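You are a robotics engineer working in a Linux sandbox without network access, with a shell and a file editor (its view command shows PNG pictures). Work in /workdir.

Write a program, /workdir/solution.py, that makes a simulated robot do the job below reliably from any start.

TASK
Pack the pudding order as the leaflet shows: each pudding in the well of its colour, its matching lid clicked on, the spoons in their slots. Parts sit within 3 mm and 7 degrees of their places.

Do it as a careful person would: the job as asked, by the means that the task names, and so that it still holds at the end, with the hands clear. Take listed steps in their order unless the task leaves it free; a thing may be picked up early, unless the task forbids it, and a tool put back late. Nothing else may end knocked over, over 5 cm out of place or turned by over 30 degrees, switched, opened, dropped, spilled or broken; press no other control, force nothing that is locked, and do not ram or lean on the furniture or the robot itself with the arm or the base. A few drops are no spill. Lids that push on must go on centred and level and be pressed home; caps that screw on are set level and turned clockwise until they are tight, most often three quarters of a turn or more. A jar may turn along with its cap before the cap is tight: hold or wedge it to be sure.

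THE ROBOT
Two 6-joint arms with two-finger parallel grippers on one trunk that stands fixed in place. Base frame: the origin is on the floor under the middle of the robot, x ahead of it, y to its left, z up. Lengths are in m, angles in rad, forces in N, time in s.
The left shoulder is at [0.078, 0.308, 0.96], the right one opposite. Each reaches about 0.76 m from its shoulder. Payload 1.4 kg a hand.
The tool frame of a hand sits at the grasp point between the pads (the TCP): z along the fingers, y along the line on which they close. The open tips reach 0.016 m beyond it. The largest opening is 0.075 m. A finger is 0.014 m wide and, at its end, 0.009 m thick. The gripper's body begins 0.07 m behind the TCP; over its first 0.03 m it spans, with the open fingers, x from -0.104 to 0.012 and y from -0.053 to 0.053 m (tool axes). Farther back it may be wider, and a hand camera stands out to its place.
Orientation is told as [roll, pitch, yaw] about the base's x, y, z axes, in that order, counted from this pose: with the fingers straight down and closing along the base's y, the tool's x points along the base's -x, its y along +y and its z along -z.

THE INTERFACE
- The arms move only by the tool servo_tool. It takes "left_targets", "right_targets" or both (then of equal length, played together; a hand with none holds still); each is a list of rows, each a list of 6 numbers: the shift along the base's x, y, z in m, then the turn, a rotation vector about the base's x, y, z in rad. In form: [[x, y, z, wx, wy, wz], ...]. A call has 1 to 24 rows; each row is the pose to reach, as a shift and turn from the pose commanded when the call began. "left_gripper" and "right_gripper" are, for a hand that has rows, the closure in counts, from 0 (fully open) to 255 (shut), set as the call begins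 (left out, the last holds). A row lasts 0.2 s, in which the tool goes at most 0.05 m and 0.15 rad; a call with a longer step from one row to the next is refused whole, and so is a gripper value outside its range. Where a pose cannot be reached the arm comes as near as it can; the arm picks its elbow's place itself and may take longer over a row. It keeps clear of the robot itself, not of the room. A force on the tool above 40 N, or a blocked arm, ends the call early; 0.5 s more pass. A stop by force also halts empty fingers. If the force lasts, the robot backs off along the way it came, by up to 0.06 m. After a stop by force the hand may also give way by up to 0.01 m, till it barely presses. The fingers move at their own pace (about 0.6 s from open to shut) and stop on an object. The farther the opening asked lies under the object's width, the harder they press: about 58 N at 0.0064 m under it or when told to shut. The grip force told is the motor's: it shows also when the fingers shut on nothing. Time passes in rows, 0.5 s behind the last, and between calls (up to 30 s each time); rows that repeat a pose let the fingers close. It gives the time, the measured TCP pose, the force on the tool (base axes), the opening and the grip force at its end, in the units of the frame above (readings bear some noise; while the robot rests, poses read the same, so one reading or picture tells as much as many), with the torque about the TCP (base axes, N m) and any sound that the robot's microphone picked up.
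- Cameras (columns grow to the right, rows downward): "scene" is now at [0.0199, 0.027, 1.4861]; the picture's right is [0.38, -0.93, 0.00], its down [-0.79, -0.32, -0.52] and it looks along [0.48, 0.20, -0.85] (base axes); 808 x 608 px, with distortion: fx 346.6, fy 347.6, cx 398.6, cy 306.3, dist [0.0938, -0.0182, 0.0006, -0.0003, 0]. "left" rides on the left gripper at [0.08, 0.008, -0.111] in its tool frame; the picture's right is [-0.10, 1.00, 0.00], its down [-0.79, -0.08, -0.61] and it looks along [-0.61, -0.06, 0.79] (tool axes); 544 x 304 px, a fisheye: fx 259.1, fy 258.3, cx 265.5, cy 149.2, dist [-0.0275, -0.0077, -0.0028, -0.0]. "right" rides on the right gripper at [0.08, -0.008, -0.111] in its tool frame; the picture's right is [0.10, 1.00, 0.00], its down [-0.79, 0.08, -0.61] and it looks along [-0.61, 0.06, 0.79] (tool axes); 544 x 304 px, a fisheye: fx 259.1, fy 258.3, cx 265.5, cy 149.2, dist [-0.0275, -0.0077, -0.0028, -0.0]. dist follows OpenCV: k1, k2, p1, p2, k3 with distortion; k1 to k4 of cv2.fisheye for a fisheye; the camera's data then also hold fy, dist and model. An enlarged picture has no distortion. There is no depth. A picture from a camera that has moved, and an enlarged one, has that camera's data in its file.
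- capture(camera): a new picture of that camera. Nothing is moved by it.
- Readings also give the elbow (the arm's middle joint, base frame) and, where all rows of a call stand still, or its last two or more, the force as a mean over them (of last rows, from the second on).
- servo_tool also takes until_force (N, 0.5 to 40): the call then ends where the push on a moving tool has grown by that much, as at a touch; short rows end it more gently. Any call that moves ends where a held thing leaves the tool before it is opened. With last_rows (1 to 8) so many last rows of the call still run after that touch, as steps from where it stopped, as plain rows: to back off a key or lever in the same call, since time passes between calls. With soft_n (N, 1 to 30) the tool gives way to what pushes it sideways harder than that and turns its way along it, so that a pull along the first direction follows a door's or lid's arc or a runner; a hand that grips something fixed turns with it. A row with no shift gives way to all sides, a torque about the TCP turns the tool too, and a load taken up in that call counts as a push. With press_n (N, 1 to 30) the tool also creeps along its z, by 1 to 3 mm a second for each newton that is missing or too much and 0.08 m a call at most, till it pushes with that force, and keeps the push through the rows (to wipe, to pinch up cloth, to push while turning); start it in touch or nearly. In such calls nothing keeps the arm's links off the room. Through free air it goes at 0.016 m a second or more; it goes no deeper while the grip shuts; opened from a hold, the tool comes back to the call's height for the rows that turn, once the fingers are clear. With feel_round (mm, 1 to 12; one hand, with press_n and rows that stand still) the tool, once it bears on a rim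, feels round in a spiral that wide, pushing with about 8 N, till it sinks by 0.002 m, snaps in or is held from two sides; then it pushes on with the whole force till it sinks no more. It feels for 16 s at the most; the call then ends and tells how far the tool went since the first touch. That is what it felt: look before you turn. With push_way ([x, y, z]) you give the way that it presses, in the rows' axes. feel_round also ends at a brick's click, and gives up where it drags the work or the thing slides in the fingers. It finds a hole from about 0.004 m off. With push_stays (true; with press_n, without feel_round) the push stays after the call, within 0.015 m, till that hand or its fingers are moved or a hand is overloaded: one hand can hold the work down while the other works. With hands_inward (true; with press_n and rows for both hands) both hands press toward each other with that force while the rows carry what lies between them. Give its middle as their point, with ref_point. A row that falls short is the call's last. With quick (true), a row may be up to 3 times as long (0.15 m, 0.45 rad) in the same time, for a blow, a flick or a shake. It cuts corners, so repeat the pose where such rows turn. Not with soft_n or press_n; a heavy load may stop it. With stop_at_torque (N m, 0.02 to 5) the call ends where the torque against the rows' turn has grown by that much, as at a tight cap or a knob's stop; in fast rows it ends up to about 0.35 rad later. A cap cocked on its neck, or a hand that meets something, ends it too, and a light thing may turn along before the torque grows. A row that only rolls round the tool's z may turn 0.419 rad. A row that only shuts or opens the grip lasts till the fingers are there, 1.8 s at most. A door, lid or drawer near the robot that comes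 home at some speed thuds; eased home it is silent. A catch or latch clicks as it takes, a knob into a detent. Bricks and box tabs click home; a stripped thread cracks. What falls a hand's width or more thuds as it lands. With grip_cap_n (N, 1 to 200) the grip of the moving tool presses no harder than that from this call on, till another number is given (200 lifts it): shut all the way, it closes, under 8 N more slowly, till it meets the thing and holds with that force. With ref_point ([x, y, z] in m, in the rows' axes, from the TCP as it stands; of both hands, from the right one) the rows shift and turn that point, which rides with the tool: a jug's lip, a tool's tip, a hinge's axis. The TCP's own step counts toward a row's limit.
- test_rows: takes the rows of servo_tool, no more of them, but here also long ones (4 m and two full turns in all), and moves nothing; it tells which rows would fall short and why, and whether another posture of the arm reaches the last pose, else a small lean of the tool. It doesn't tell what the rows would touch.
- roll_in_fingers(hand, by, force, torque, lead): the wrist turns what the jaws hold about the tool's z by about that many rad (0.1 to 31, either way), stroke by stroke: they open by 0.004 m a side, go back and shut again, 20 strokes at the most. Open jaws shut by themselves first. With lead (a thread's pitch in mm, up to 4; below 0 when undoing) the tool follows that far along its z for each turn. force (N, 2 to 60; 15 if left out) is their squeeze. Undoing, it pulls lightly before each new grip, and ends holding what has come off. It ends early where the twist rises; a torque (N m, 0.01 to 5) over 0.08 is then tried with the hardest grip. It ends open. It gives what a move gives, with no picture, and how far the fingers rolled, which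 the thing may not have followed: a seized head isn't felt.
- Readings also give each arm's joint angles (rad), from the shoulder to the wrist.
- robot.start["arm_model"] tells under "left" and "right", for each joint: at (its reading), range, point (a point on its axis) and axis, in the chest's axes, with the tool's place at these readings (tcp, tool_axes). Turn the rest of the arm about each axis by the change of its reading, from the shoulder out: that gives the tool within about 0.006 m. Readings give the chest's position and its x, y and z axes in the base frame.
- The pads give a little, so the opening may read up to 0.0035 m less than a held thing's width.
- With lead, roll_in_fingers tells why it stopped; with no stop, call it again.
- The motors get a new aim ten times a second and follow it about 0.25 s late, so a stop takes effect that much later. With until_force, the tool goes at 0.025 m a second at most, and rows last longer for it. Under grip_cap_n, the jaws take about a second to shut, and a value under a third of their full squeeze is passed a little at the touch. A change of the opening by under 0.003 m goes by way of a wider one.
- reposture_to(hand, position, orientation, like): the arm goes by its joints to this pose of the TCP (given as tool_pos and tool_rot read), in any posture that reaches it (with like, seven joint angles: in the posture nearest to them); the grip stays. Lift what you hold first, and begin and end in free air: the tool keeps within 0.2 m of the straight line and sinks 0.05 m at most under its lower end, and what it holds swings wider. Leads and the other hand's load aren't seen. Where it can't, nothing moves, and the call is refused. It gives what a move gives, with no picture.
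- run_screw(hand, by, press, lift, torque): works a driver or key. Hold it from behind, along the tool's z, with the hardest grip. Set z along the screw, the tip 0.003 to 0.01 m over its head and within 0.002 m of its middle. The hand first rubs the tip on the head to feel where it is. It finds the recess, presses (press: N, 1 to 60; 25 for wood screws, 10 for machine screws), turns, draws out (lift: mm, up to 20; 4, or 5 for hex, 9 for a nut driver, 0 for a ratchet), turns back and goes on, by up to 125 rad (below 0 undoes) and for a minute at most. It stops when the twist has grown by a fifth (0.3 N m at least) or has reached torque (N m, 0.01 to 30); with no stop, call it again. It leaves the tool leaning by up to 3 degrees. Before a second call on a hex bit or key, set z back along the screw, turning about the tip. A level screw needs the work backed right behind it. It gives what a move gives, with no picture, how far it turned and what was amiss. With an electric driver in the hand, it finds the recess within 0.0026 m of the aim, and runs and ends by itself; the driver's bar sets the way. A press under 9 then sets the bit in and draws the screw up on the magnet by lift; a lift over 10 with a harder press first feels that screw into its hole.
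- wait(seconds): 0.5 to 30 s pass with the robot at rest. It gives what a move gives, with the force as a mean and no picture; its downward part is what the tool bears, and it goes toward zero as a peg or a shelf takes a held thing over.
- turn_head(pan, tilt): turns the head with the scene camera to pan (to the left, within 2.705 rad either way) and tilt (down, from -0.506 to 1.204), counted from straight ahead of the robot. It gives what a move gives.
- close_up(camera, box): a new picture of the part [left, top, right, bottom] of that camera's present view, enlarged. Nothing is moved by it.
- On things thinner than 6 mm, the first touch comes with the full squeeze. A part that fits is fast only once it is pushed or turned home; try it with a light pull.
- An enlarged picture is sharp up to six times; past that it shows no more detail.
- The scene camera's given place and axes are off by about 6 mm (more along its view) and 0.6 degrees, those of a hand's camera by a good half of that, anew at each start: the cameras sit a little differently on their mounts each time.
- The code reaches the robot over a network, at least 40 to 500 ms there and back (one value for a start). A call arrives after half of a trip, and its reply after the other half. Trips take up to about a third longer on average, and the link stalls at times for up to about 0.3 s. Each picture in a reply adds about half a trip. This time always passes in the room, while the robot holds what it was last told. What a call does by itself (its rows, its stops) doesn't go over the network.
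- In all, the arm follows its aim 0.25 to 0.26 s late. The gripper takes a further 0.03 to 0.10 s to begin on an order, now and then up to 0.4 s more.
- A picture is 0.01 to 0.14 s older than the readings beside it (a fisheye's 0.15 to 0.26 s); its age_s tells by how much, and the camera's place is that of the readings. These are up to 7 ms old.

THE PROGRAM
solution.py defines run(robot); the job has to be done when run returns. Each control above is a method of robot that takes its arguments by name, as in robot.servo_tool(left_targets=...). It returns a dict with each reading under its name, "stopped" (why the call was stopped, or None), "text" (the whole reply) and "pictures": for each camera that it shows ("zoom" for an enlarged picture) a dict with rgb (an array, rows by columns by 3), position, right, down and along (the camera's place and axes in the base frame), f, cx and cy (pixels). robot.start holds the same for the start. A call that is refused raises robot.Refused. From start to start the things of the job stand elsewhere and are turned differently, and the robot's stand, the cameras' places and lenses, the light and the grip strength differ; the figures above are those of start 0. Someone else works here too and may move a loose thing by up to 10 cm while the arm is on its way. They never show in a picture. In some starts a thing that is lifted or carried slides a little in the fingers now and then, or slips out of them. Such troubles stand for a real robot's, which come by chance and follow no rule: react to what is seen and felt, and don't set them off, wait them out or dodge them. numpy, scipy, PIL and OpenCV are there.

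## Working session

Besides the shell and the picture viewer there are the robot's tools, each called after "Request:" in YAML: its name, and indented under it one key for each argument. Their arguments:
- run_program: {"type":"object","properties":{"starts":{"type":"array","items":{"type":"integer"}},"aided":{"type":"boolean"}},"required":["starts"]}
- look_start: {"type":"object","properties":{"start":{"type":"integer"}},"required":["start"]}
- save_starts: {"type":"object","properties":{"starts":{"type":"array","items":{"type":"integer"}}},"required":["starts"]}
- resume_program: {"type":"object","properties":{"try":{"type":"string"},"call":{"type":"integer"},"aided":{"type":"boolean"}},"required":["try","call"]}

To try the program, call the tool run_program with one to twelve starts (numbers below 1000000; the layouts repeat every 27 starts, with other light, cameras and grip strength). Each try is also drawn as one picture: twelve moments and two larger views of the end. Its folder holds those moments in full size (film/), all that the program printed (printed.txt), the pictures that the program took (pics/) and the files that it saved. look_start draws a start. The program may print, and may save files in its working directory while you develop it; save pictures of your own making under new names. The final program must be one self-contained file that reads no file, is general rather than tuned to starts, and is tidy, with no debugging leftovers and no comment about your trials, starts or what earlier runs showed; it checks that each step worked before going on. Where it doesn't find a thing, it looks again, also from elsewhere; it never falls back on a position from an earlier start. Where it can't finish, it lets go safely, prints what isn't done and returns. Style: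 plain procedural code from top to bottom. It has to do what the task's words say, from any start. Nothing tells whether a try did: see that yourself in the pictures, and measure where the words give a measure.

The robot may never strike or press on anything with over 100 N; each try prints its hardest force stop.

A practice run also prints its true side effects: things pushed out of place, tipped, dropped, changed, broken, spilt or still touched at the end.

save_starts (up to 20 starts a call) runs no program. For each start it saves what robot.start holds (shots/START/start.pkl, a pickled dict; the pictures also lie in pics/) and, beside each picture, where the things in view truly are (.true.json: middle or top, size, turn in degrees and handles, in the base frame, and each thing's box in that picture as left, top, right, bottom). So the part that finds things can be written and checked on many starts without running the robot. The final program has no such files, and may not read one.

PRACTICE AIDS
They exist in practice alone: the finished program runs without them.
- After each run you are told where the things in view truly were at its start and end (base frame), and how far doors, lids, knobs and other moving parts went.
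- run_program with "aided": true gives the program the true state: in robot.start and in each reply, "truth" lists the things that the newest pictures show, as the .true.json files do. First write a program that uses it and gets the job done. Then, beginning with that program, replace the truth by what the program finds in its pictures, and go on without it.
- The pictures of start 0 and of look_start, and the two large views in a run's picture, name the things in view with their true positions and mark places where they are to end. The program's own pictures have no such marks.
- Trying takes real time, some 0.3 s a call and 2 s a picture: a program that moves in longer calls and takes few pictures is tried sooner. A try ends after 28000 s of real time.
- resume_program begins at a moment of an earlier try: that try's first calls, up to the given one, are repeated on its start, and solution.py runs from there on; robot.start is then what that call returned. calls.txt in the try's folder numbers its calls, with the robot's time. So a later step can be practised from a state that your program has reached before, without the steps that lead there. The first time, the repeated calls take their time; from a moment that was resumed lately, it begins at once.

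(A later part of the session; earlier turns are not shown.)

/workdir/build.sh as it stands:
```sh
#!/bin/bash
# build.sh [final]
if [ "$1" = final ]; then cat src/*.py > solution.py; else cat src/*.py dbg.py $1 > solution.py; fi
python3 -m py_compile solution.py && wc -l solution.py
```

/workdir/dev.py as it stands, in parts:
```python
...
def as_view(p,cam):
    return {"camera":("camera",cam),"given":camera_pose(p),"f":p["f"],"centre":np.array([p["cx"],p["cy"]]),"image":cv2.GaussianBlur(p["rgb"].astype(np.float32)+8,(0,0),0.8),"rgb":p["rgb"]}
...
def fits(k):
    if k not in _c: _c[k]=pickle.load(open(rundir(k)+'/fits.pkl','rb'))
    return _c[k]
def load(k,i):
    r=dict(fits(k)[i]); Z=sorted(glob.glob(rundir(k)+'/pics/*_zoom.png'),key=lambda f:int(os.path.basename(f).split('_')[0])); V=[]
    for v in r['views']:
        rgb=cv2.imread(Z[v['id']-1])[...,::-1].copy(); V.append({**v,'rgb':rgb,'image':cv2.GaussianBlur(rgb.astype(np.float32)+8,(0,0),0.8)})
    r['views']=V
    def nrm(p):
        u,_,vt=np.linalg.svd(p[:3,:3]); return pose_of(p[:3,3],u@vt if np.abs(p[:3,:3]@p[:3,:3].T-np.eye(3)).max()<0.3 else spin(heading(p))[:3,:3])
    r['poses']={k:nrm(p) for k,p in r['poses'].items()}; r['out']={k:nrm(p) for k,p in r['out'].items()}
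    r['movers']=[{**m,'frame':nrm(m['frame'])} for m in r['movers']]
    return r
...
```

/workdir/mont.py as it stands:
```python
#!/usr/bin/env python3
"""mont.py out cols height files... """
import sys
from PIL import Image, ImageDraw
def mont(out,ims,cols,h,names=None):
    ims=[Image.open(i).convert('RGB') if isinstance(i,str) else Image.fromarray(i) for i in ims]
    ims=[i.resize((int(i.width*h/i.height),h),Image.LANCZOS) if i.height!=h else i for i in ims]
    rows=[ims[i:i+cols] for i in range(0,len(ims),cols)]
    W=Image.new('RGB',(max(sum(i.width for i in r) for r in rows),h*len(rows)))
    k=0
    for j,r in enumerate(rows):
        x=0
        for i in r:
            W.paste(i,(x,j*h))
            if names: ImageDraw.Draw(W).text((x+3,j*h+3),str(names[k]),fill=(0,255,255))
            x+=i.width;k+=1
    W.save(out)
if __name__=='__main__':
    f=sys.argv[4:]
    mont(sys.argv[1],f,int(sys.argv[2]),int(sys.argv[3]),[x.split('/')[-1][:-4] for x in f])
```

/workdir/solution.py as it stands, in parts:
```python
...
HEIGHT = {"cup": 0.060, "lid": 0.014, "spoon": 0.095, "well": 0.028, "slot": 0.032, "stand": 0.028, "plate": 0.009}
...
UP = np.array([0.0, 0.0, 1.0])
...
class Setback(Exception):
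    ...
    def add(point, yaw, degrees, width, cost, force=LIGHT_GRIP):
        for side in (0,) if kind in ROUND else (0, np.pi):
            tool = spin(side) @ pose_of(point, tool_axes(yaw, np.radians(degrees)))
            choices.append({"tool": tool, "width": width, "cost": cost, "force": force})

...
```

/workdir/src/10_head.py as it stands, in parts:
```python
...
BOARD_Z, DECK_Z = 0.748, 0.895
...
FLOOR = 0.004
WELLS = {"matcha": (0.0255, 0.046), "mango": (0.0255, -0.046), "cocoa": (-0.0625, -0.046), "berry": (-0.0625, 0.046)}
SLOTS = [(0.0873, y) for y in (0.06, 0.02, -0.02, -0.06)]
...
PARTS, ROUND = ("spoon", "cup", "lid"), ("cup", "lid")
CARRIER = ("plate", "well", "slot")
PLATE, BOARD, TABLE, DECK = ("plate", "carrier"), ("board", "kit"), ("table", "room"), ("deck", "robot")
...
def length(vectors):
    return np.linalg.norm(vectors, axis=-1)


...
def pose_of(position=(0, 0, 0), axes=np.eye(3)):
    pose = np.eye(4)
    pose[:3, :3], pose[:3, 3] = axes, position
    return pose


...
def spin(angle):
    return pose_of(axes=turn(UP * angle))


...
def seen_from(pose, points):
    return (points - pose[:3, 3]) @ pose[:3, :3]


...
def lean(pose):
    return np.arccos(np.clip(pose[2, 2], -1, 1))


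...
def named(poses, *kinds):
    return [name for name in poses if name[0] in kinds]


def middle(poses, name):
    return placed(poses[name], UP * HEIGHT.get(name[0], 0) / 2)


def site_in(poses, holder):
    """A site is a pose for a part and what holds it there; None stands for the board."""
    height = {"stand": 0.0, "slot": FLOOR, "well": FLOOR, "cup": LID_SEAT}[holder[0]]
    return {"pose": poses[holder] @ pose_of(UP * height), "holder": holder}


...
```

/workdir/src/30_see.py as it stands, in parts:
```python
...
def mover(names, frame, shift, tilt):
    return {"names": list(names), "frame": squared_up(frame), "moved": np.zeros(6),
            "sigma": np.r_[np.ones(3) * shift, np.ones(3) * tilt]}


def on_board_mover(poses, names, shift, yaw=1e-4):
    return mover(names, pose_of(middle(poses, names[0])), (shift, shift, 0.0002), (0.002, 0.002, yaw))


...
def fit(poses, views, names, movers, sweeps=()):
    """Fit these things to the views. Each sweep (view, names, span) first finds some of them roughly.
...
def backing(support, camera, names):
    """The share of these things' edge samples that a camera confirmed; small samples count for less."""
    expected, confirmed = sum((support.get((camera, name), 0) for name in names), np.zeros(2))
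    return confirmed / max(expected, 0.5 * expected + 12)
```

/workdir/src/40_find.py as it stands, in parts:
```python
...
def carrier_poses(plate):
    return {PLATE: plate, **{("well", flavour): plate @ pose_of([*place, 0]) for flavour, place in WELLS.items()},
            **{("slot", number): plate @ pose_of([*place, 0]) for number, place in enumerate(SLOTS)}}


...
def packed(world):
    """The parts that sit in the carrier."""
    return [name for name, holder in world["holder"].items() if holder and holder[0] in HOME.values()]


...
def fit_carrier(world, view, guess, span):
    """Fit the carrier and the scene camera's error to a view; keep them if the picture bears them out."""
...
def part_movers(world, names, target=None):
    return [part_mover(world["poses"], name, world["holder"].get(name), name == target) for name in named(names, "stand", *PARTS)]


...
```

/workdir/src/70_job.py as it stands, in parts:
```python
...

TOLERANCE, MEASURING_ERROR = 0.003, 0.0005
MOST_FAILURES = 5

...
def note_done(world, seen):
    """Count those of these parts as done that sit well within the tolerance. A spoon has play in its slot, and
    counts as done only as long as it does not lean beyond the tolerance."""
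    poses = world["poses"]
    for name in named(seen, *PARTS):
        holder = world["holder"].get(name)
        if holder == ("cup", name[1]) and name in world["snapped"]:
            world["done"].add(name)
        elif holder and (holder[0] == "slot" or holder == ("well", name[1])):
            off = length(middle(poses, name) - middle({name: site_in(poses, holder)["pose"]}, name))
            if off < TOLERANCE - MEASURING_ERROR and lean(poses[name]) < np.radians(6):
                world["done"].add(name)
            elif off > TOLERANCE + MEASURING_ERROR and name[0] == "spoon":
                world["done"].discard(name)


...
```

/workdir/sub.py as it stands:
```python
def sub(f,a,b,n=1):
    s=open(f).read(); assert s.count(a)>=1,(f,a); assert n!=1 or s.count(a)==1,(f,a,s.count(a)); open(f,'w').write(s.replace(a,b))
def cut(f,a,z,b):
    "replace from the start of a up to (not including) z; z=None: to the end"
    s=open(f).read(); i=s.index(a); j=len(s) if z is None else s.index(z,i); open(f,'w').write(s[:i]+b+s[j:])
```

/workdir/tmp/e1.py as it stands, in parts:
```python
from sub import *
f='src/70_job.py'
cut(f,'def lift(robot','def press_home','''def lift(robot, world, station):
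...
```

```bash
cd /workdir && cat > tmp/endfit.py <<'E'
import sys; sys.path.insert(0,'.')
from dev import *
import io, contextlib
with contextlib.redirect_stdout(io.StringIO()):
    ns={}; exec(open('tmp/final_meas.py').read(),ns)
D,W=ns['D'],ns['W']
errs=[]
for s,(c,sp) in D.items():
    c=np.array(c); sp=np.array(sp); a=W-W.mean(0);b=c-c.mean(0)
    th=np.arctan2((a[:,0]*b[:,1]-a[:,1]*b[:,0]).sum(),(a*b).sum()); R=np.array([[np.cos(th),-np.sin(th)],[np.sin(th),np.cos(th)]]); t=c.mean(0)-R@W.mean(0)
    plate=pose_of([*t,BOARD_Z])@spin(th)
    d=glob.glob(f'runs/04[67]_start{s}')[0]; Z=sorted(glob.glob(d+'/pics/*_zoom.png'),key=lambda f:int(os.path.basename(f).split('_')[0]))[-2:]
    V=[as_view({**json.load(open(z[:-4]+'.json')),'rgb':cv2.imread(z)[...,::-1].copy()},'scene') for z in Z]
    world={'poses':{DECK:np.eye(4),('camera','scene'):V[0]['given'],**carrier_poses(plate)},'holder':{}}
    P=world['poses']
    for f in WELLS:
        for k,h in (('cup',('well',f)),('lid',('cup',f))): P[k,f]=site_in(P,h)['pose']; world['holder'][k,f]=h
    for k in range(4): P['spoon',k]=site_in(P,('slot',k))['pose']; world['holder']['spoon',k]=('slot',k)
    ok=fit_carrier(world,V[1],plate,0.025)
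    cam=('camera','scene'); seq=[]
    for it in range(3):
        names, group = named(P, *CARRIER, "stand", *PARTS), named(P, *CARRIER) + packed(world)
        movers = [mover([cam], P[cam], 0.003, 0.004), on_board_mover(P, group, 0.002, 0.01)]
        fitted,support=fit(P,V,names,movers+part_movers(world,names)); P.update(fitted)
        seq.append([1000*(seen_from(P['slot',k],middle(P,('spoon',k)))-[0,0,FLOOR+0.0475]) for k in range(4)])
    loc=(sp[:,:2]-t)@R; o=[]
    for k in range(4):
        tr=(loc[np.argmin(length(loc-SLOTS[k]))]-SLOTS[k])*1000
        o.append(f"s{k} true {tr.round(1).tolist()} fit {seq[-1][k].round(1).tolist()} |{length(seq[0][k]):.1f}>{length(seq[-1][k]):.1f}| {np.degrees(lean(P['spoon',k])):.1f}d b{backing(support,'scene',[('spoon',k)]):.2f}"); errs.append(seq[-1][k][:2]-tr)
    print(s,ok); print('   '+'\n   '.join(o).replace(', ',','))
print(np.mean(errs,0),np.std(errs,0))
E
time python3 tmp/endfit.py
```

```text
366 True
   s0 true [0.2,0.0] fit [0.9,-0.3,0.0] |0.8>1.0| 0.1d b0.96
   s1 true [0.2,1.0] fit [0.5,0.2,0.0] |0.3>0.5| 0.1d b0.99
   s2 true [-0.8,1.0] fit [0.4,0.4,0.0] |0.4>0.6| 0.1d b0.94
   s3 true [0.2,1.0] fit [0.5,0.4,0.0] |0.4>0.7| 0.2d b0.96
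367 True
   s0 true [-1.7,-0.1] fit [-1.7,-0.7,-0.1] |2.0>1.9| 2.4d b0.96
   s1 true [-0.3,-0.1] fit [0.7,-0.2,0.0] |0.4>0.7| 0.3d b0.98
   s2 true [-0.8,-0.1] fit [0.4,-0.5,0.0] |0.5>0.7| 0.4d b0.93
   s3 true [-0.4,-0.1] fit [0.2,-0.8,0.0] |0.7>0.9| 0.3d b0.91
368 True
   s0 true [0.2,0.0] fit [1.1,-0.3,0.0] |0.9>1.1| 0.1d b0.94
   s1 true [-0.8,0.0] fit [0.4,0.2,0.0] |0.3>0.5| 0.1d b0.96
   s2 true [-0.8,1.0] fit [0.6,0.5,0.0] |0.6>0.8| 0.1d b0.96
   s3 true [0.2,1.0] fit [1.0,0.4,0.1] |0.8>1.1| 0.2d b0.96
369 True
   s0 true [-1.0,0.3] fit [-1.9,0.2,-0.1] |2.0>1.9| 2.4d b0.92
   s1 true [0.8,0.0] fit [0.9,0.3,0.0] |0.8>0.9| 0.4d b0.96
   s2 true [0.5,-1.0] fit [0.7,-0.6,-0.0] |0.8>0.9| 0.2d b0.95
   s3 true [-0.6,0.1] fit [0.2,0.0,-0.0] |0.1>0.2| 0.3d b0.90
370 True
   s0 true [-0.3,-0.1] fit [0.9,0.3,0.1] |0.7>0.9| 0.3d b0.99
   s1 true [-0.3,-1.1] fit [0.7,-0.6,-0.0] |0.8>0.9| 0.3d b0.92
   s2 true [-0.3,-0.7] fit [1.0,-0.3,0.0] |0.8>1.0| 0.2d b0.95
   s3 true [-0.3,-0.3] fit [0.6,-0.2,0.0] |0.3>0.6| 0.1d b0.96
371 True
   s0 true [-2.3,0.3] fit [-2.0,0.3,-0.1] |2.1>2.0| 2.4d b0.95
   s1 true [0.0,0.0] fit [0.3,-0.0,0.0] |0.2>0.3| 0.2d b0.97
   s2 true [-2.0,1.1] fit [-2.1,0.1,-0.1] |2.3>2.1| 2.2d b0.93
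   s3 true [0.3,0.8] fit [1.0,0.3,0.1] |0.6>1.0| 0.3d b1.00
372 True
   s0 true [-0.8,0.0] fit [0.4,-0.3,-0.0] |0.5>0.6| 0.2d b0.94
   s1 true [-0.8,0.0] fit [0.4,-0.4,-0.0] |0.5>0.6| 0.2d b0.96
   s2 true [0.2,1.0] fit [0.7,0.3,0.0] |0.5>0.7| 0.2d b0.96
   s3 true [-1.8,1.0] fit [-1.9,0.1,-0.1] |2.1>1.9| 2.1d b0.95
376 True
   s0 true [-0.5,0.0] fit [0.6,0.4,0.1] |0.5>0.7| 0.3d b0.99
   s1 true [-0.4,1.0] fit [0.2,0.5,0.0] |0.5>0.6| 0.5d b0.99
   s2 true [-0.2,0.0] fit [0.4,-0.3,0.0] |0.3>0.5| 0.4d b0.97
   s3 true [-1.1,0.0] fit [-2.0,-0.2,-0.1] |2.1>2.1| 2.4d b0.98
379 True
   s0 true [-1.3,-0.3] fit [0.3,-0.3,-0.0] |0.4>0.4| 0.5d b0.94
   s1 true [-0.1,-0.6] fit [0.6,-0.6,-0.0] |0.8>0.9| 0.3d b0.95
   s2 true [1.0,0.6] fit [1.0,0.2,0.1] |0.6>1.0| 0.4d b0.96
   s3 true [0.8,0.2] fit [1.1,-0.9,0.0] |1.1>1.4| 0.3d b0.96
381 True
   s0 true [0.4,0.9] fit [0.5,0.5,0.0] |0.5>0.7| 0.3d b0.99
   s1 true [-0.5,-0.2] fit [0.2,-0.3,-0.0] |0.3>0.4| 0.3d b0.89
   s2 true [-0.1,0.2] fit [0.5,-0.5,0.0] |0.5>0.7| 0.2d b0.95
   s3 true [-0.3,-0.2] fit [0.3,-0.7,-0.0] |0.6>0.7| 0.3d b0.93
390 True
   s0 true [1.9,0.1] fit [1.7,-0.3,0.1] |1.5>1.7| 1.7d b0.94
   s1 true [-2.1,-2.7] fit [-2.0,-2.6,-0.3] |3.0>3.3| 2.9d b0.91
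   s2 true [-0.8,-0.9] fit [0.2,-0.3,-0.0] |0.4>0.4| 0.4d b0.96
   s3 true [2.0,-0.4] fit [2.9,-0.0,0.1] |2.1>2.9| 2.5d b0.99
392 True
   s0 true [1.7,-1.2] fit [3.0,-0.2,0.1] |2.7>3.0| 2.5d b0.97
   s1 true [-2.0,-0.1] fit [-1.9,-0.1,-0.1] |2.1>1.9| 2.2d b0.94
   s2 true [-2.1,0.3] fit [-1.8,0.1,-0.1] |2.0>1.8| 2.3d b0.90
   s3 true [-0.2,-1.4] fit [0.9,-0.7,0.0] |0.9>1.1| 0.1d b0.96
[ 0.58605483 -0.19937939] [0.55727617 0.45904801]
real	2m42.397s
user	3m57.504s
sys	0m6.790s
```

```bash
cd /workdir && cat > tmp/sidey.py <<'E'
import sys; sys.path.insert(0,'.')
from dev import *
ally=[];handy=[];n=0
for d in sorted(glob.glob('runs/0[2-4]*')):
    if int(d[5:8])<25 or not os.path.exists(d+'/fits.pkl'): continue
    try: F=pickle.load(open(d+'/fits.pkl','rb'))
    except Exception as e: continue
    if not F or 'holder' not in F[0]: continue
    n+=1
    for k in range(4):
        nm=('spoon',k); seq=[]
        for r in F:
            h=r['holder'].get(nm)
            if h and h[0]=='slot' and nm in r['names'] and h in r['out']:
                cams={v['camera'][1] for v in r['views']}
                if max(backing(r['support'],c,[nm]) for c in cams)<=0.6: continue
                P=r['out']; o=1000*(seen_from(P[h],middle(P,nm))-[0,0,FLOOR+0.0475])
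                sv=cams=={'scene'} and len(r['views'])==2
                if sv or not seq: seq.append((sv,o))
                (ally if sv else handy).append(o)
        if seq and max(abs(o[1]) for _,o in seq)>1.4: print(d[5:],k,' '.join(('' if sv else 'H')+f"({o[0]:.1f},{o[1]:.1f},{o[2]:.1f})" for sv,o in seq))
a=np.abs(np.array(ally)); print(n,len(a),np.percentile(a[:,1],[50,90,99,99.9,100]).round(2),np.percentile(length(a),[50,90,99,99.9,100]).round(2))
a=np.abs(np.array(handy)); print(len(a),np.percentile(a[:,1],[50,90,99,99.9,100]).round(2))
E
time python3 tmp/sidey.py
```

```text
029_start95 3 H(0.3,1.7,0.5) (0.5,1.3,0.6) (0.5,1.2,0.5) (0.7,0.4,0.5) (0.7,-0.8,0.1) (0.6,-0.9,-0.0) (0.6,-0.8,-0.0) (0.6,-0.9,0.1) (0.6,-0.9,0.1) (0.7,-0.9,0.1) (0.7,-0.9,0.1) (0.7,-0.9,0.1) (0.7,-0.9,0.1) (0.7,-0.9,0.1) (0.8,-0.9,0.1) (0.8,-0.9,0.1)
034_start140 3 H(-0.2,-2.3,0.6) (-0.1,-2.3,0.6) (0.1,-2.3,0.6) (0.2,-2.3,0.4) (0.2,-2.3,0.4) (0.3,-2.3,0.4) (0.3,-2.3,0.4) (0.4,-2.3,0.3) (0.3,-2.3,0.3) (0.4,-2.3,0.3) (0.6,-2.3,0.3)
035_start252 1 H(0.8,2.3,0.8) (1.1,2.0,0.8) (1.0,2.0,0.8) (1.1,1.9,0.8) (1.1,1.9,0.6) (1.1,2.1,0.6) (1.1,2.0,0.6) (1.1,2.0,0.6) (1.2,2.1,0.6) (1.1,2.0,0.6) (1.1,2.0,0.6) (1.2,2.0,0.6)
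041_start309 3 H(0.6,0.1,0.1) (0.8,-0.1,0.1) (0.8,-0.1,0.1) (1.2,0.1,-0.1) (0.9,-0.1,-0.0) (1.0,-0.1,-0.0) (0.9,-0.1,-0.0) (-0.7,-2.1,0.3) (-1.0,0.6,0.4) (-1.7,0.8,0.3) (-1.7,0.7,0.3) (-1.6,0.7,0.1) (-1.5,0.7,0.0) (-1.6,0.7,-0.0) (-1.5,0.6,-0.0) (-1.5,0.6,-0.0)
042_start311 3 H(0.3,-1.7,0.4) (0.6,-1.8,0.4) (0.7,-1.7,0.4) (0.7,0.5,0.5) (0.7,0.4,0.4) (0.8,0.4,0.4) (1.0,0.5,-0.1) (-1.3,0.5,-0.3) (-1.5,0.3,-0.3) (-1.5,0.4,-0.4) (-1.4,0.4,-0.4) (-1.3,0.5,-0.4) (-1.3,0.4,-0.4) (-1.3,0.4,-0.4) (-1.2,0.4,-0.4) (-1.2,0.4,-0.4) (-1.2,0.4,-0.4)
79 3699 [0.42 0.73 1.13 2.3  2.34] [1.16 1.83 2.79 3.18 3.34]
6748 [0.47 0.77 1.13 2.22 2.59]
real	0m4.085s
user	0m3.888s
sys	0m0.171s
```

```bash
cd /workdir && for f in runs/0[2-4]*/say.txt; do if grep -q "PICK spoon.* slot:" $f; then echo "== $f"; grep -E "SEAT spoon|PICK spoon.* slot:|RAISE" $f | cut -c1-150 | head -14; tail -1 $(dirname $f)/printed.txt; fi; done | tail -90
```

```text
== runs/023_start147/say.txt
[11 47]  SEAT spoon:0 stand:1 [-0.0, 0.1, -0.0] 0.1 False
[43 119]  SEAT spoon:0 slot:0 [1.0, -1.1, 0.2] 1.5 True
[89 208]  SEAT spoon:3 slot:3 [0.7, 0.4, 0.3] 0.3 True
[97 238]  SEAT spoon:1 stand:2 [-0.5, 0.3, 0.8] 0.6 False
[125 303]  SEAT spoon:1 slot:1 [0.7, 0.3, 0.1] 0.3 True
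[156 367] PICK spoon:3 r 30 0.003 spin 45.4 cost 0.0 slot:3 [544.4, -40.5, 751.2] real 793
[160 375] RAISE it is not where it was seen
[193 444] PICK spoon:3 r 40 0.003 spin 45.4 cost 0.0 slot:3 [544.3, -40.4, 751.2] real 924
[197 451] RAISE it is not where it was seen
[286 651] RAISE it does not go into its place
[312 688]  SEAT spoon:2 slot:3 [-0.8, -0.2, 0.5] 0.5 True
[347 766] PICK spoon:3 r 30 0.003 spin 46.2 cost 0.8 slot:2 [572.3, -10.5, 752.4] real 1514
[351 773] RAISE it is not where it was seen
[388 852] PICK spoon:3 r 30 0.003 spin 45.9 cost 1.1 slot:2 [572.5, -10.7, 752.7] real 1615
Not packed: spoon 3
== runs/035_start246/say.txt
[13 53]  SEAT spoon:0 stand:1 [0.1, 0.0, 0.2] 0.1 False
[44 139]  SEAT spoon:0 slot:0 [-0.8, 1.6, 0.4] 2.6 True
[76 213]  SEAT spoon:2 slot:3 [0.6, -0.1, 0.8] 0.4 True
[106 274]  SEAT spoon:1 slot:2 [-0.7, 1.2, 0.6] 1.7 True
[114 306]  SEAT spoon:3 stand:0 [-0.1, -0.0, 0.4] 0.4 False
[137 371]  SEAT spoon:3 stand:0 [0.2, 0.2, 0.4] 0.3 False
[154 424] RAISE the left arm was stopped: stopped in row 3 (left hand): the arm was blocked; the commanded pose is now the measured one
[201 508] RAISE it is not seen in the hand
[256 593] RAISE it is not seen in the hand
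[265 606] RAISE it goes neither into its place nor back
[319 704] PICK spoon:3 r 30 0.003 spin 45.2 cost 0.1 slot:1 [536.8, -57.2, 752.7] real 1661
[324 713] RAISE it is not where it was seen
[378 818] RAISE it is not found
Not packed: spoon 3
== runs/041_start255/say.txt
[13 52]  SEAT spoon:2 stand:0 [0.0, -0.1, -0.0] 0.1 False
[47 140]  SEAT spoon:3 slot:1 [1.4, -0.8, -0.0] 1.1 True
[57 176]  SEAT spoon:0 stand:2 [-0.0, 0.1, 0.2] 0.5 False
[103 266]  SEAT spoon:0 slot:2 [0.8, -0.1, 0.2] 0.1 True
[135 338]  SEAT spoon:1 slot:3 [-0.4, 1.1, 0.3] 1.4 True
[155 409]  SEAT spoon:2 stand:0 [-0.3, -0.0, 0.3] 0.2 False
[210 529]  SEAT spoon:2 stand:0 [-0.3, -0.0, 0.3] 0.3 False
[250 597] RAISE it is not seen to sit right
[250 597]  SEAT spoon:2 slot:0 [2.0, -1.6, 0.1] 2.8 False
[254 606] PICK spoon:2 r 40 0.003 spin 39.2 cost 1.8 slot:0 [581.2, 46.1, 752.4] real 1421
[301 688]  SEAT spoon:2 slot:0 [0.3, -0.7, 0.3] 0.5 True
[313 722] RAISE the left arm was stopped: stopped in row 7 (left hand): the held thing left the tool; the commanded pose is now the measured one
[329 758] RAISE the left arm was stopped: stopped in row 8 (left hand): the held thing left the tool; the commanded pose is now the measured one
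The order is packed.
== runs/043_start311/say.txt
[13 52]  SEAT spoon:1 stand:1 [0.1, -0.1, 0.2] 0.2 False
[46 126]  SEAT spoon:1 slot:2 [0.9, -0.1, 0.4] 0.1 True
[85 198]  SEAT spoon:0 slot:3 [-0.5, -0.3, 0.3] 0.3 True
[119 257]  SEAT spoon:2 slot:1 [0.5, -0.5, 0.5] 0.8 True
[158 322]  SEAT spoon:3 slot:0 [-0.6, 0.1, 0.6] 0.4 True
[334 688] PICK spoon:0 r 30 0.003 spin 43.8 cost 0.1 slot:3 [436.1, -181.8, 751.8] real 1322
[364 738]  SEAT spoon:0 slot:3 [-0.4, 1.2, 0.4] 1.4 True
[451 910] RAISE the right arm was stopped: stopped in row 2 (right hand): the arm was blocked; the commanded pose is now the measured one
[503 1001] RAISE the board does not slide
[544 1072] RAISE the right arm was stopped: stopped in row 2 (right hand): the arm was blocked; the commanded pose is now the measured one
[549 1078] RAISE it is out of reach
[551 1078] RAISE it is out of reach
Not packed: lid cocoa
```

```bash
cd /workdir && cp -r src old/src_047 && PYTHONPATH=. python3 - <<'E'
from sub import *
f='src/70_job.py'
sub(f,'TOLERANCE, MEASURING_ERROR = 0.003, 0.0005\n','TOLERANCE, MOST_ASIDE, MEASURING_ERROR = 0.003, 0.0018, 0.0005\n')
sub(f,'''    """Count those of these parts as done that sit well within the tolerance. A spoon has play in its slot, and
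    counts as done only as long as it does not lean beyond the tolerance."""''','''    """Count those of these parts as done that sit well within the tolerance. A spoon can tip forward or back in its
    slot at any time, so it may hardly lean aside, and it counts as done only as long as it keeps within bounds."""''')
sub(f,'''            off = length(middle(poses, name) - middle({name: site_in(poses, holder)["pose"]}, name))
            if off < TOLERANCE - MEASURING_ERROR and lean(poses[name]) < np.radians(6):
                world["done"].add(name)
            elif off > TOLERANCE + MEASURING_ERROR and name[0] == "spoon":
                world["done"].discard(name)
''','''            off = seen_from(site_in(poses, holder)["pose"], middle(poses, name)) - UP * HEIGHT[name[0]] / 2
            aside = abs(off[1]) if name[0] == "spoon" else 0.0
            if length(off) < TOLERANCE - MEASURING_ERROR and aside < MOST_ASIDE and lean(poses[name]) < np.radians(6):
                world["done"].add(name)
            elif name[0] == "spoon" and max(length(off) - TOLERANCE, aside - MOST_ASIDE) > MEASURING_ERROR:
                world["done"].discard(name)
''')
E
./build.sh final && python3 tmp/unused.py && diff old/solution_047.py solution.py; python3 - <<'E'
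import sys; sys.path.insert(0,'/workdir')
from solution import *
plate=pose_of([.45,.05,BOARD_Z])@spin(-0.8)
for d,was in [((0,0),0),((-2.1,0.3),0),((0.2,-2.3),0),((0.2,-2.0),1),((-2.0,-2.6),1),((3.0,-0.2),1),((3.0,-0.2),0)]:
    P=carrier_poses(plate); n=('spoon',0); h=('slot',1); P[n]=site_in(P,h)['pose']@pose_of([d[0]/1e3,d[1]/1e3,0])
    c=('cup','mango'); P[c]=site_in(P,('well','mango'))['pose']@pose_of([0,0.002,0])
    w={'poses':P,'holder':{n:h,c:('well','mango')},'done':{n} if was else set(),'snapped':set()}
    note_done(w,[n,c]); print(d,'was done',was,'->',n in w['done'],c in w['done'])
E
```

```text
1707 solution.py
unused top ['run']
dups []
1584c1584
< TOLERANCE, MEASURING_ERROR = 0.003, 0.0005
---
> TOLERANCE, MOST_ASIDE, MEASURING_ERROR = 0.003, 0.0018, 0.0005
1627,1628c1627,1628
<     """Count those of these parts as done that sit well within the tolerance. A spoon has play in its slot, and
<     counts as done only as long as it does not lean beyond the tolerance."""
---
>     """Count those of these parts as done that sit well within the tolerance. A spoon can tip forward or back in its
>     slot at any time, so it may hardly lean aside, and it counts as done only as long as it keeps within bounds."""
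1635,1636c1635,1637
<             off = length(middle(poses, name) - middle({name: site_in(poses, holder)["pose"]}, name))
<             if off < TOLERANCE - MEASURING_ERROR and lean(poses[name]) < np.radians(6):
---
>             off = seen_from(site_in(poses, holder)["pose"], middle(poses, name)) - UP * HEIGHT[name[0]] / 2
>             aside = abs(off[1]) if name[0] == "spoon" else 0.0
>             if length(off) < TOLERANCE - MEASURING_ERROR and aside < MOST_ASIDE and lean(poses[name]) < np.radians(6):
1638c1639
<             elif off > TOLERANCE + MEASURING_ERROR and name[0] == "spoon":
---
>             elif name[0] == "spoon" and max(length(off) - TOLERANCE, aside - MOST_ASIDE) > MEASURING_ERROR:
(0, 0) was done 0 -> True True
(-2.1, 0.3) was done 0 -> True True
(0.2, -2.3) was done 0 -> False True
(0.2, -2.0) was done 1 -> True True
(-2.0, -2.6) was done 1 -> False True
(3.0, -0.2) was done 1 -> True True
(3.0, -0.2) was done 0 -> False True
```

Request:
run_program:
  starts: [417,378,380,382,384,385]

```text
start 417: the program ran to its end; ended at 870 s after 421 calls; force stops 0; side effects: none; picture: runs/048_start417/film.png
truly, at the start (base frame, m): matcha pudding middle [0.553, 0.28, 0.778], turned 136.0 degrees; mango pudding middle [0.658, -0.041, 0.778], turned 36.0 degrees; berry pudding middle [0.764, 0.29, 0.778], turned -155.0 degrees; cocoa pudding middle [0.581, -0.107, 0.778], turned -2.0 degrees; birch spoon middle [0.742, 0.092, 0.795], turned -135.0 degrees; birch spoon middle [0.488, -0.163, 0.795], turned -135.0 degrees; birch spoon middle [0.445, -0.205, 0.795], turned -135.0 degrees; green pudding lid middle [0.504, -0.216, 0.755], turned -45.0 degrees; yellow pudding lid middle [0.357, -0.163, 0.755], turned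 -40.0 degrees; pink pudding lid middle [0.424, -0.05, 0.755], turned -31.0 degrees; brown pudding lid middle [0.272, -0.088, 0.755], turned -135.0 degrees; pulp carrier middle [0.523, 0.057, 0.764], turned -135.0 degrees; pudding board middle [0.562, 0.018, 0.758], turned -135.0 degrees
truly, at the end (base frame, m): matcha pudding middle [0.541, 0.076, 0.782], turned 93.0 degrees; mango pudding middle [0.472, 0.014, 0.782], turned -20.0 degrees; berry pudding middle [0.483, 0.141, 0.782], turned 166.0 degrees; cocoa pudding middle [0.414, 0.081, 0.782], turned 65.0 degrees; birch spoon middle [0.592, 0.038, 0.799], turned -138.0 degrees; birch spoon middle [0.561, 0.011, 0.799], turned -138.0 degrees; birch spoon middle [0.531, -0.015, 0.799], turned -139.0 degrees; birch spoon middle [0.503, -0.042, 0.799], turned -139.0 degrees; green pudding lid middle [0.541, 0.076, 0.812], turned 22.0 degrees; yellow pudding lid middle [0.472, 0.014, 0.812], turned -18.0 degrees; pink pudding lid middle [0.483, 0.141, 0.812], turned 52.0 degrees; brown pudding lid middle [0.414, 0.081, 0.812], turned -151.0 degrees
The order is packed.

start 378: the program ran to its end; ended at 709 s after 342 calls; force stops 0; side effects: none; picture: runs/048_start378/film.png
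truly, at the start (base frame, m): matcha pudding middle [0.218, 0.398, 0.778], turned -42.0 degrees; mango pudding middle [0.431, 0.541, 0.778], turned 179.0 degrees; berry pudding middle [0.248, 0.527, 0.778], turned -15.0 degrees; cocoa pudding middle [0.523, 0.513, 0.778], turned -4.0 degrees; birch spoon middle [0.46, 0.45, 0.795], turned -90.0 degrees; birch spoon middle [0.46, 0.39, 0.795], turned -90.0 degrees; birch spoon middle [0.46, 0.03, 0.795], turned -90.0 degrees; birch spoon middle [0.46, -0.03, 0.795], turned -90.0 degrees; green pudding lid middle [0.539, 0.149, 0.755], turned -115.0 degrees; yellow pudding lid middle [0.533, -0.044, 0.755], turned -77.0 degrees; pink pudding lid middle [0.373, 0.061, 0.755], turned -130.0 degrees; brown pudding lid middle [0.33, -0.045, 0.755], turned -92.0 degrees; pulp carrier middle [0.33, 0.21, 0.764], turned -90.0 degrees
truly, at the end (base frame, m): matcha pudding middle [0.357, 0.256, 0.782], turned 173.0 degrees; mango pudding middle [0.357, 0.163, 0.782], turned 137.0 degrees; berry pudding middle [0.27, 0.256, 0.782], turned -137.0 degrees; cocoa pudding middle [0.269, 0.163, 0.782], turned -91.0 degrees; birch spoon middle [0.418, 0.229, 0.799], turned -90.0 degrees; birch spoon middle [0.419, 0.269, 0.799], turned -89.0 degrees; birch spoon middle [0.419, 0.15, 0.799], turned -90.0 degrees; birch spoon middle [0.419, 0.19, 0.799], turned -90.0 degrees; green pudding lid middle [0.357, 0.256, 0.812], turned -66.0 degrees; yellow pudding lid middle [0.357, 0.163, 0.812], turned -78.0 degrees; pink pudding lid middle [0.27, 0.256, 0.812], turned -90.0 degrees; brown pudding lid middle [0.269, 0.163, 0.812], turned -73.0 degrees; pulp carrier middle [0.332, 0.21, 0.764], turned -90.0 degrees; pudding board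 middle [0.385, 0.21, 0.758], turned -90.0 degrees
The order is packed.

start 380: the program ran to its end; ended at 717 s after 351 calls; force stops 0; side effects: none; picture: runs/048_start380/film.png
truly, at the start (base frame, m): matcha pudding middle [0.639, 0.281, 0.778], turned -78.0 degrees; mango pudding middle [0.332, 0.265, 0.778], turned 60.0 degrees; berry pudding middle [0.403, 0.379, 0.778], turned -49.0 degrees; cocoa pudding middle [0.472, 0.177, 0.778], turned -117.0 degrees; birch spoon middle [0.56, 0.25, 0.795], turned -90.0 degrees; birch spoon middle [0.56, 0.19, 0.795], turned -90.0 degrees; birch spoon middle [0.56, -0.17, 0.795], turned -90.0 degrees; birch spoon middle [0.56, -0.23, 0.795], turned -90.0 degrees; green pudding lid middle [0.49, -0.181, 0.755], turned 175.0 degrees; yellow pudding lid middle [0.563, -0.329, 0.755], turned -118.0 degrees; pink pudding lid middle [0.612, 0.044, 0.755], turned -163.0 degrees; brown pudding lid middle [0.355, -0.27, 0.755], turned -90.0 degrees
truly, at the end (base frame, m): matcha pudding middle [0.457, 0.054, 0.782], turned -92.0 degrees; mango pudding middle [0.457, -0.037, 0.782], turned 19.0 degrees; berry pudding middle [0.369, 0.054, 0.782], turned -86.0 degrees; cocoa pudding middle [0.369, -0.037, 0.782], turned -134.0 degrees; birch spoon middle [0.519, 0.068, 0.799], turned -90.0 degrees; birch spoon middle [0.518, 0.029, 0.799], turned -90.0 degrees; birch spoon middle [0.517, -0.011, 0.799], turned -90.0 degrees; birch spoon middle [0.519, -0.052, 0.799], turned -90.0 degrees; green pudding lid middle [0.457, 0.054, 0.812], turned -174.0 degrees; yellow pudding lid middle [0.457, -0.037, 0.812], turned -95.0 degrees; pink pudding lid middle [0.369, 0.054, 0.812], turned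 -161.0 degrees; brown pudding lid middle [0.369, -0.037, 0.812], turned -55.0 degrees
cup mango - it is not where it was seen
The order is packed.

start 382: the program ran to its end; ended at 842 s after 336 calls; force stops 0; side effects: none; picture: runs/048_start382/film.png
truly, at the start (base frame, m): matcha pudding middle [0.36, 0.215, 0.778], turned 127.0 degrees; mango pudding middle [0.457, 0.362, 0.778], turned -147.0 degrees; berry pudding middle [0.269, 0.404, 0.778], turned 41.0 degrees; cocoa pudding middle [0.605, 0.206, 0.778], turned 55.0 degrees; birch spoon middle [0.51, 0.3, 0.795], turned -90.0 degrees; birch spoon middle [0.51, 0.24, 0.795], turned -90.0 degrees; birch spoon middle [0.51, -0.12, 0.795], turned -90.0 degrees; birch spoon middle [0.51, -0.18, 0.795], turned -90.0 degrees; green pudding lid middle [0.34, -0.119, 0.755], turned -173.0 degrees; yellow pudding lid middle [0.556, -0.12, 0.755], turned -175.0 degrees; pink pudding lid middle [0.557, -0.04, 0.755], turned -170.0 degrees; brown pudding lid middle [0.438, -0.139, 0.755], turned -7.0 degrees; pulp carrier middle [0.38, 0.06, 0.764], turned -90.0 degrees; pudding board middle [0.435, 0.06, 0.758], turned -90.0 degrees
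truly, at the end (base frame, m): matcha pudding middle [0.406, 0.104, 0.782], turned 144.0 degrees; mango pudding middle [0.406, 0.014, 0.782], turned -151.0 degrees; berry pudding middle [0.319, 0.106, 0.782], turned -38.0 degrees; cocoa pudding middle [0.318, 0.013, 0.782], turned 16.0 degrees; birch spoon middle [0.467, 0.119, 0.799], turned -91.0 degrees; birch spoon middle [0.466, 0.079, 0.799], turned -90.0 degrees; birch spoon middle [0.466, 0.039, 0.799], turned -90.0 degrees; birch spoon middle [0.465, -0.001, 0.799], turned -90.0 degrees; green pudding lid middle [0.406, 0.104, 0.812], turned -132.0 degrees; yellow pudding lid middle [0.406, 0.014, 0.812], turned -122.0 degrees; pink pudding lid middle [0.319, 0.106, 0.812], turned -140.0 degrees; brown pudding lid middle [0.318, 0.013, 0.812], turned 20.0 degrees
The order is packed.

start 384: the program ran to its end; ended at 802 s after 369 calls; force stops 0; side effects: none; picture: runs/048_start384/film.png
truly, at the start (base frame, m): matcha pudding middle [0.534, 0.073, 0.778], turned 136.0 degrees; mango pudding middle [0.643, 0.255, 0.778], turned -44.0 degrees; berry pudding middle [0.692, 0.071, 0.778], turned -115.0 degrees; cocoa pudding middle [0.522, 0.174, 0.778], turned 6.0 degrees; birch spoon middle [0.714, -0.007, 0.795], turned -135.0 degrees; birch spoon middle [0.672, -0.049, 0.795], turned -135.0 degrees; birch spoon middle [0.417, -0.304, 0.795], turned -135.0 degrees; birch spoon middle [0.375, -0.346, 0.795], turned -135.0 degrees; green pudding lid middle [0.426, -0.419, 0.755], turned -112.0 degrees; yellow pudding lid middle [0.523, -0.281, 0.755], turned 128.0 degrees; pink pudding lid middle [0.366, -0.269, 0.755], turned -23.0 degrees; brown pudding lid middle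 [0.202, -0.23, 0.755], turned -135.0 degrees; pulp carrier middle [0.453, -0.085, 0.764], turned -135.0 degrees; pudding board middle [0.491, -0.124, 0.758], turned -135.0 degrees
truly, at the end (base frame, m): matcha pudding middle [0.505, -0.07, 0.782], turned 122.0 degrees; mango pudding middle [0.44, -0.135, 0.782], turned -89.0 degrees; berry pudding middle [0.443, -0.009, 0.782], turned -128.0 degrees; cocoa pudding middle [0.378, -0.073, 0.782], turned -28.0 degrees; birch spoon middle [0.531, -0.132, 0.799], turned -134.0 degrees; birch spoon middle [0.557, -0.102, 0.799], turned -135.0 degrees; birch spoon middle [0.502, -0.161, 0.799], turned -135.0 degrees; birch spoon middle [0.473, -0.189, 0.799], turned -135.0 degrees; green pudding lid middle [0.505, -0.07, 0.812], turned -112.0 degrees; yellow pudding lid middle [0.44, -0.135, 0.812], turned 89.0 degrees; pink pudding lid middle [0.443, -0.009, 0.812], turned 54.0 degrees; brown pudding lid middle [0.378, -0.073, 0.812], turned -4.0 degrees
cup berry - it is not where it was seen
The order is packed.

start 385: the program ran to its end; ended at 732 s after 354 calls; force stops 0; side effects: none; picture: runs/048_start385/film.png
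truly, at the start (base frame, m): matcha pudding middle [0.73, -0.075, 0.778], turned -63.0 degrees; mango pudding middle [0.681, 0.113, 0.778], turned 14.0 degrees; berry pudding middle [0.581, 0.144, 0.778], turned 138.0 degrees; cocoa pudding middle [0.424, 0.072, 0.778], turned -12.0 degrees; birch spoon middle [0.679, -0.042, 0.795], turned -135.0 degrees; birch spoon middle [0.636, -0.085, 0.795], turned -135.0 degrees; birch spoon middle [0.382, -0.339, 0.795], turned -135.0 degrees; birch spoon middle [0.34, -0.382, 0.795], turned -135.0 degrees; green pudding lid middle [0.394, -0.446, 0.755], turned -89.0 degrees; yellow pudding lid middle [0.519, -0.232, 0.755], turned -133.0 degrees; pink pudding lid middle [0.632, -0.186, 0.755], turned -171.0 degrees; brown pudding lid middle [0.26, -0.408, 0.755], turned 168.0 degrees; pulp carrier middle [0.417, -0.12, 0.764], turned -135.0 degrees; pudding board middle [0.456, -0.159, 0.758], turned -135.0 degrees; pudding order leaflet middle [0.726, -0.357, 0.873], turned -136.0 degrees
truly, at the end (base frame, m): matcha pudding middle [0.467, -0.108, 0.782], turned -56.0 degrees; mango pudding middle [0.402, -0.173, 0.782], turned -54.0 degrees; berry pudding middle [0.406, -0.045, 0.782], turned 110.0 degrees; cocoa pudding middle [0.34, -0.11, 0.782], turned -36.0 degrees; birch spoon middle [0.437, -0.226, 0.799], turned -134.0 degrees; birch spoon middle [0.465, -0.198, 0.799], turned -135.0 degrees; birch spoon middle [0.522, -0.141, 0.799], turned -135.0 degrees; birch spoon middle [0.494, -0.169, 0.799], turned -135.0 degrees; green pudding lid middle [0.467, -0.108, 0.812], turned -145.0 degrees; yellow pudding lid middle [0.402, -0.173, 0.812], turned -16.0 degrees; pink pudding lid middle [0.406, -0.045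, 0.812], turned -161.0 degrees; brown pudding lid middle [0.34, -0.11, 0.812], turned -129.0 degrees
The order is packed.
```

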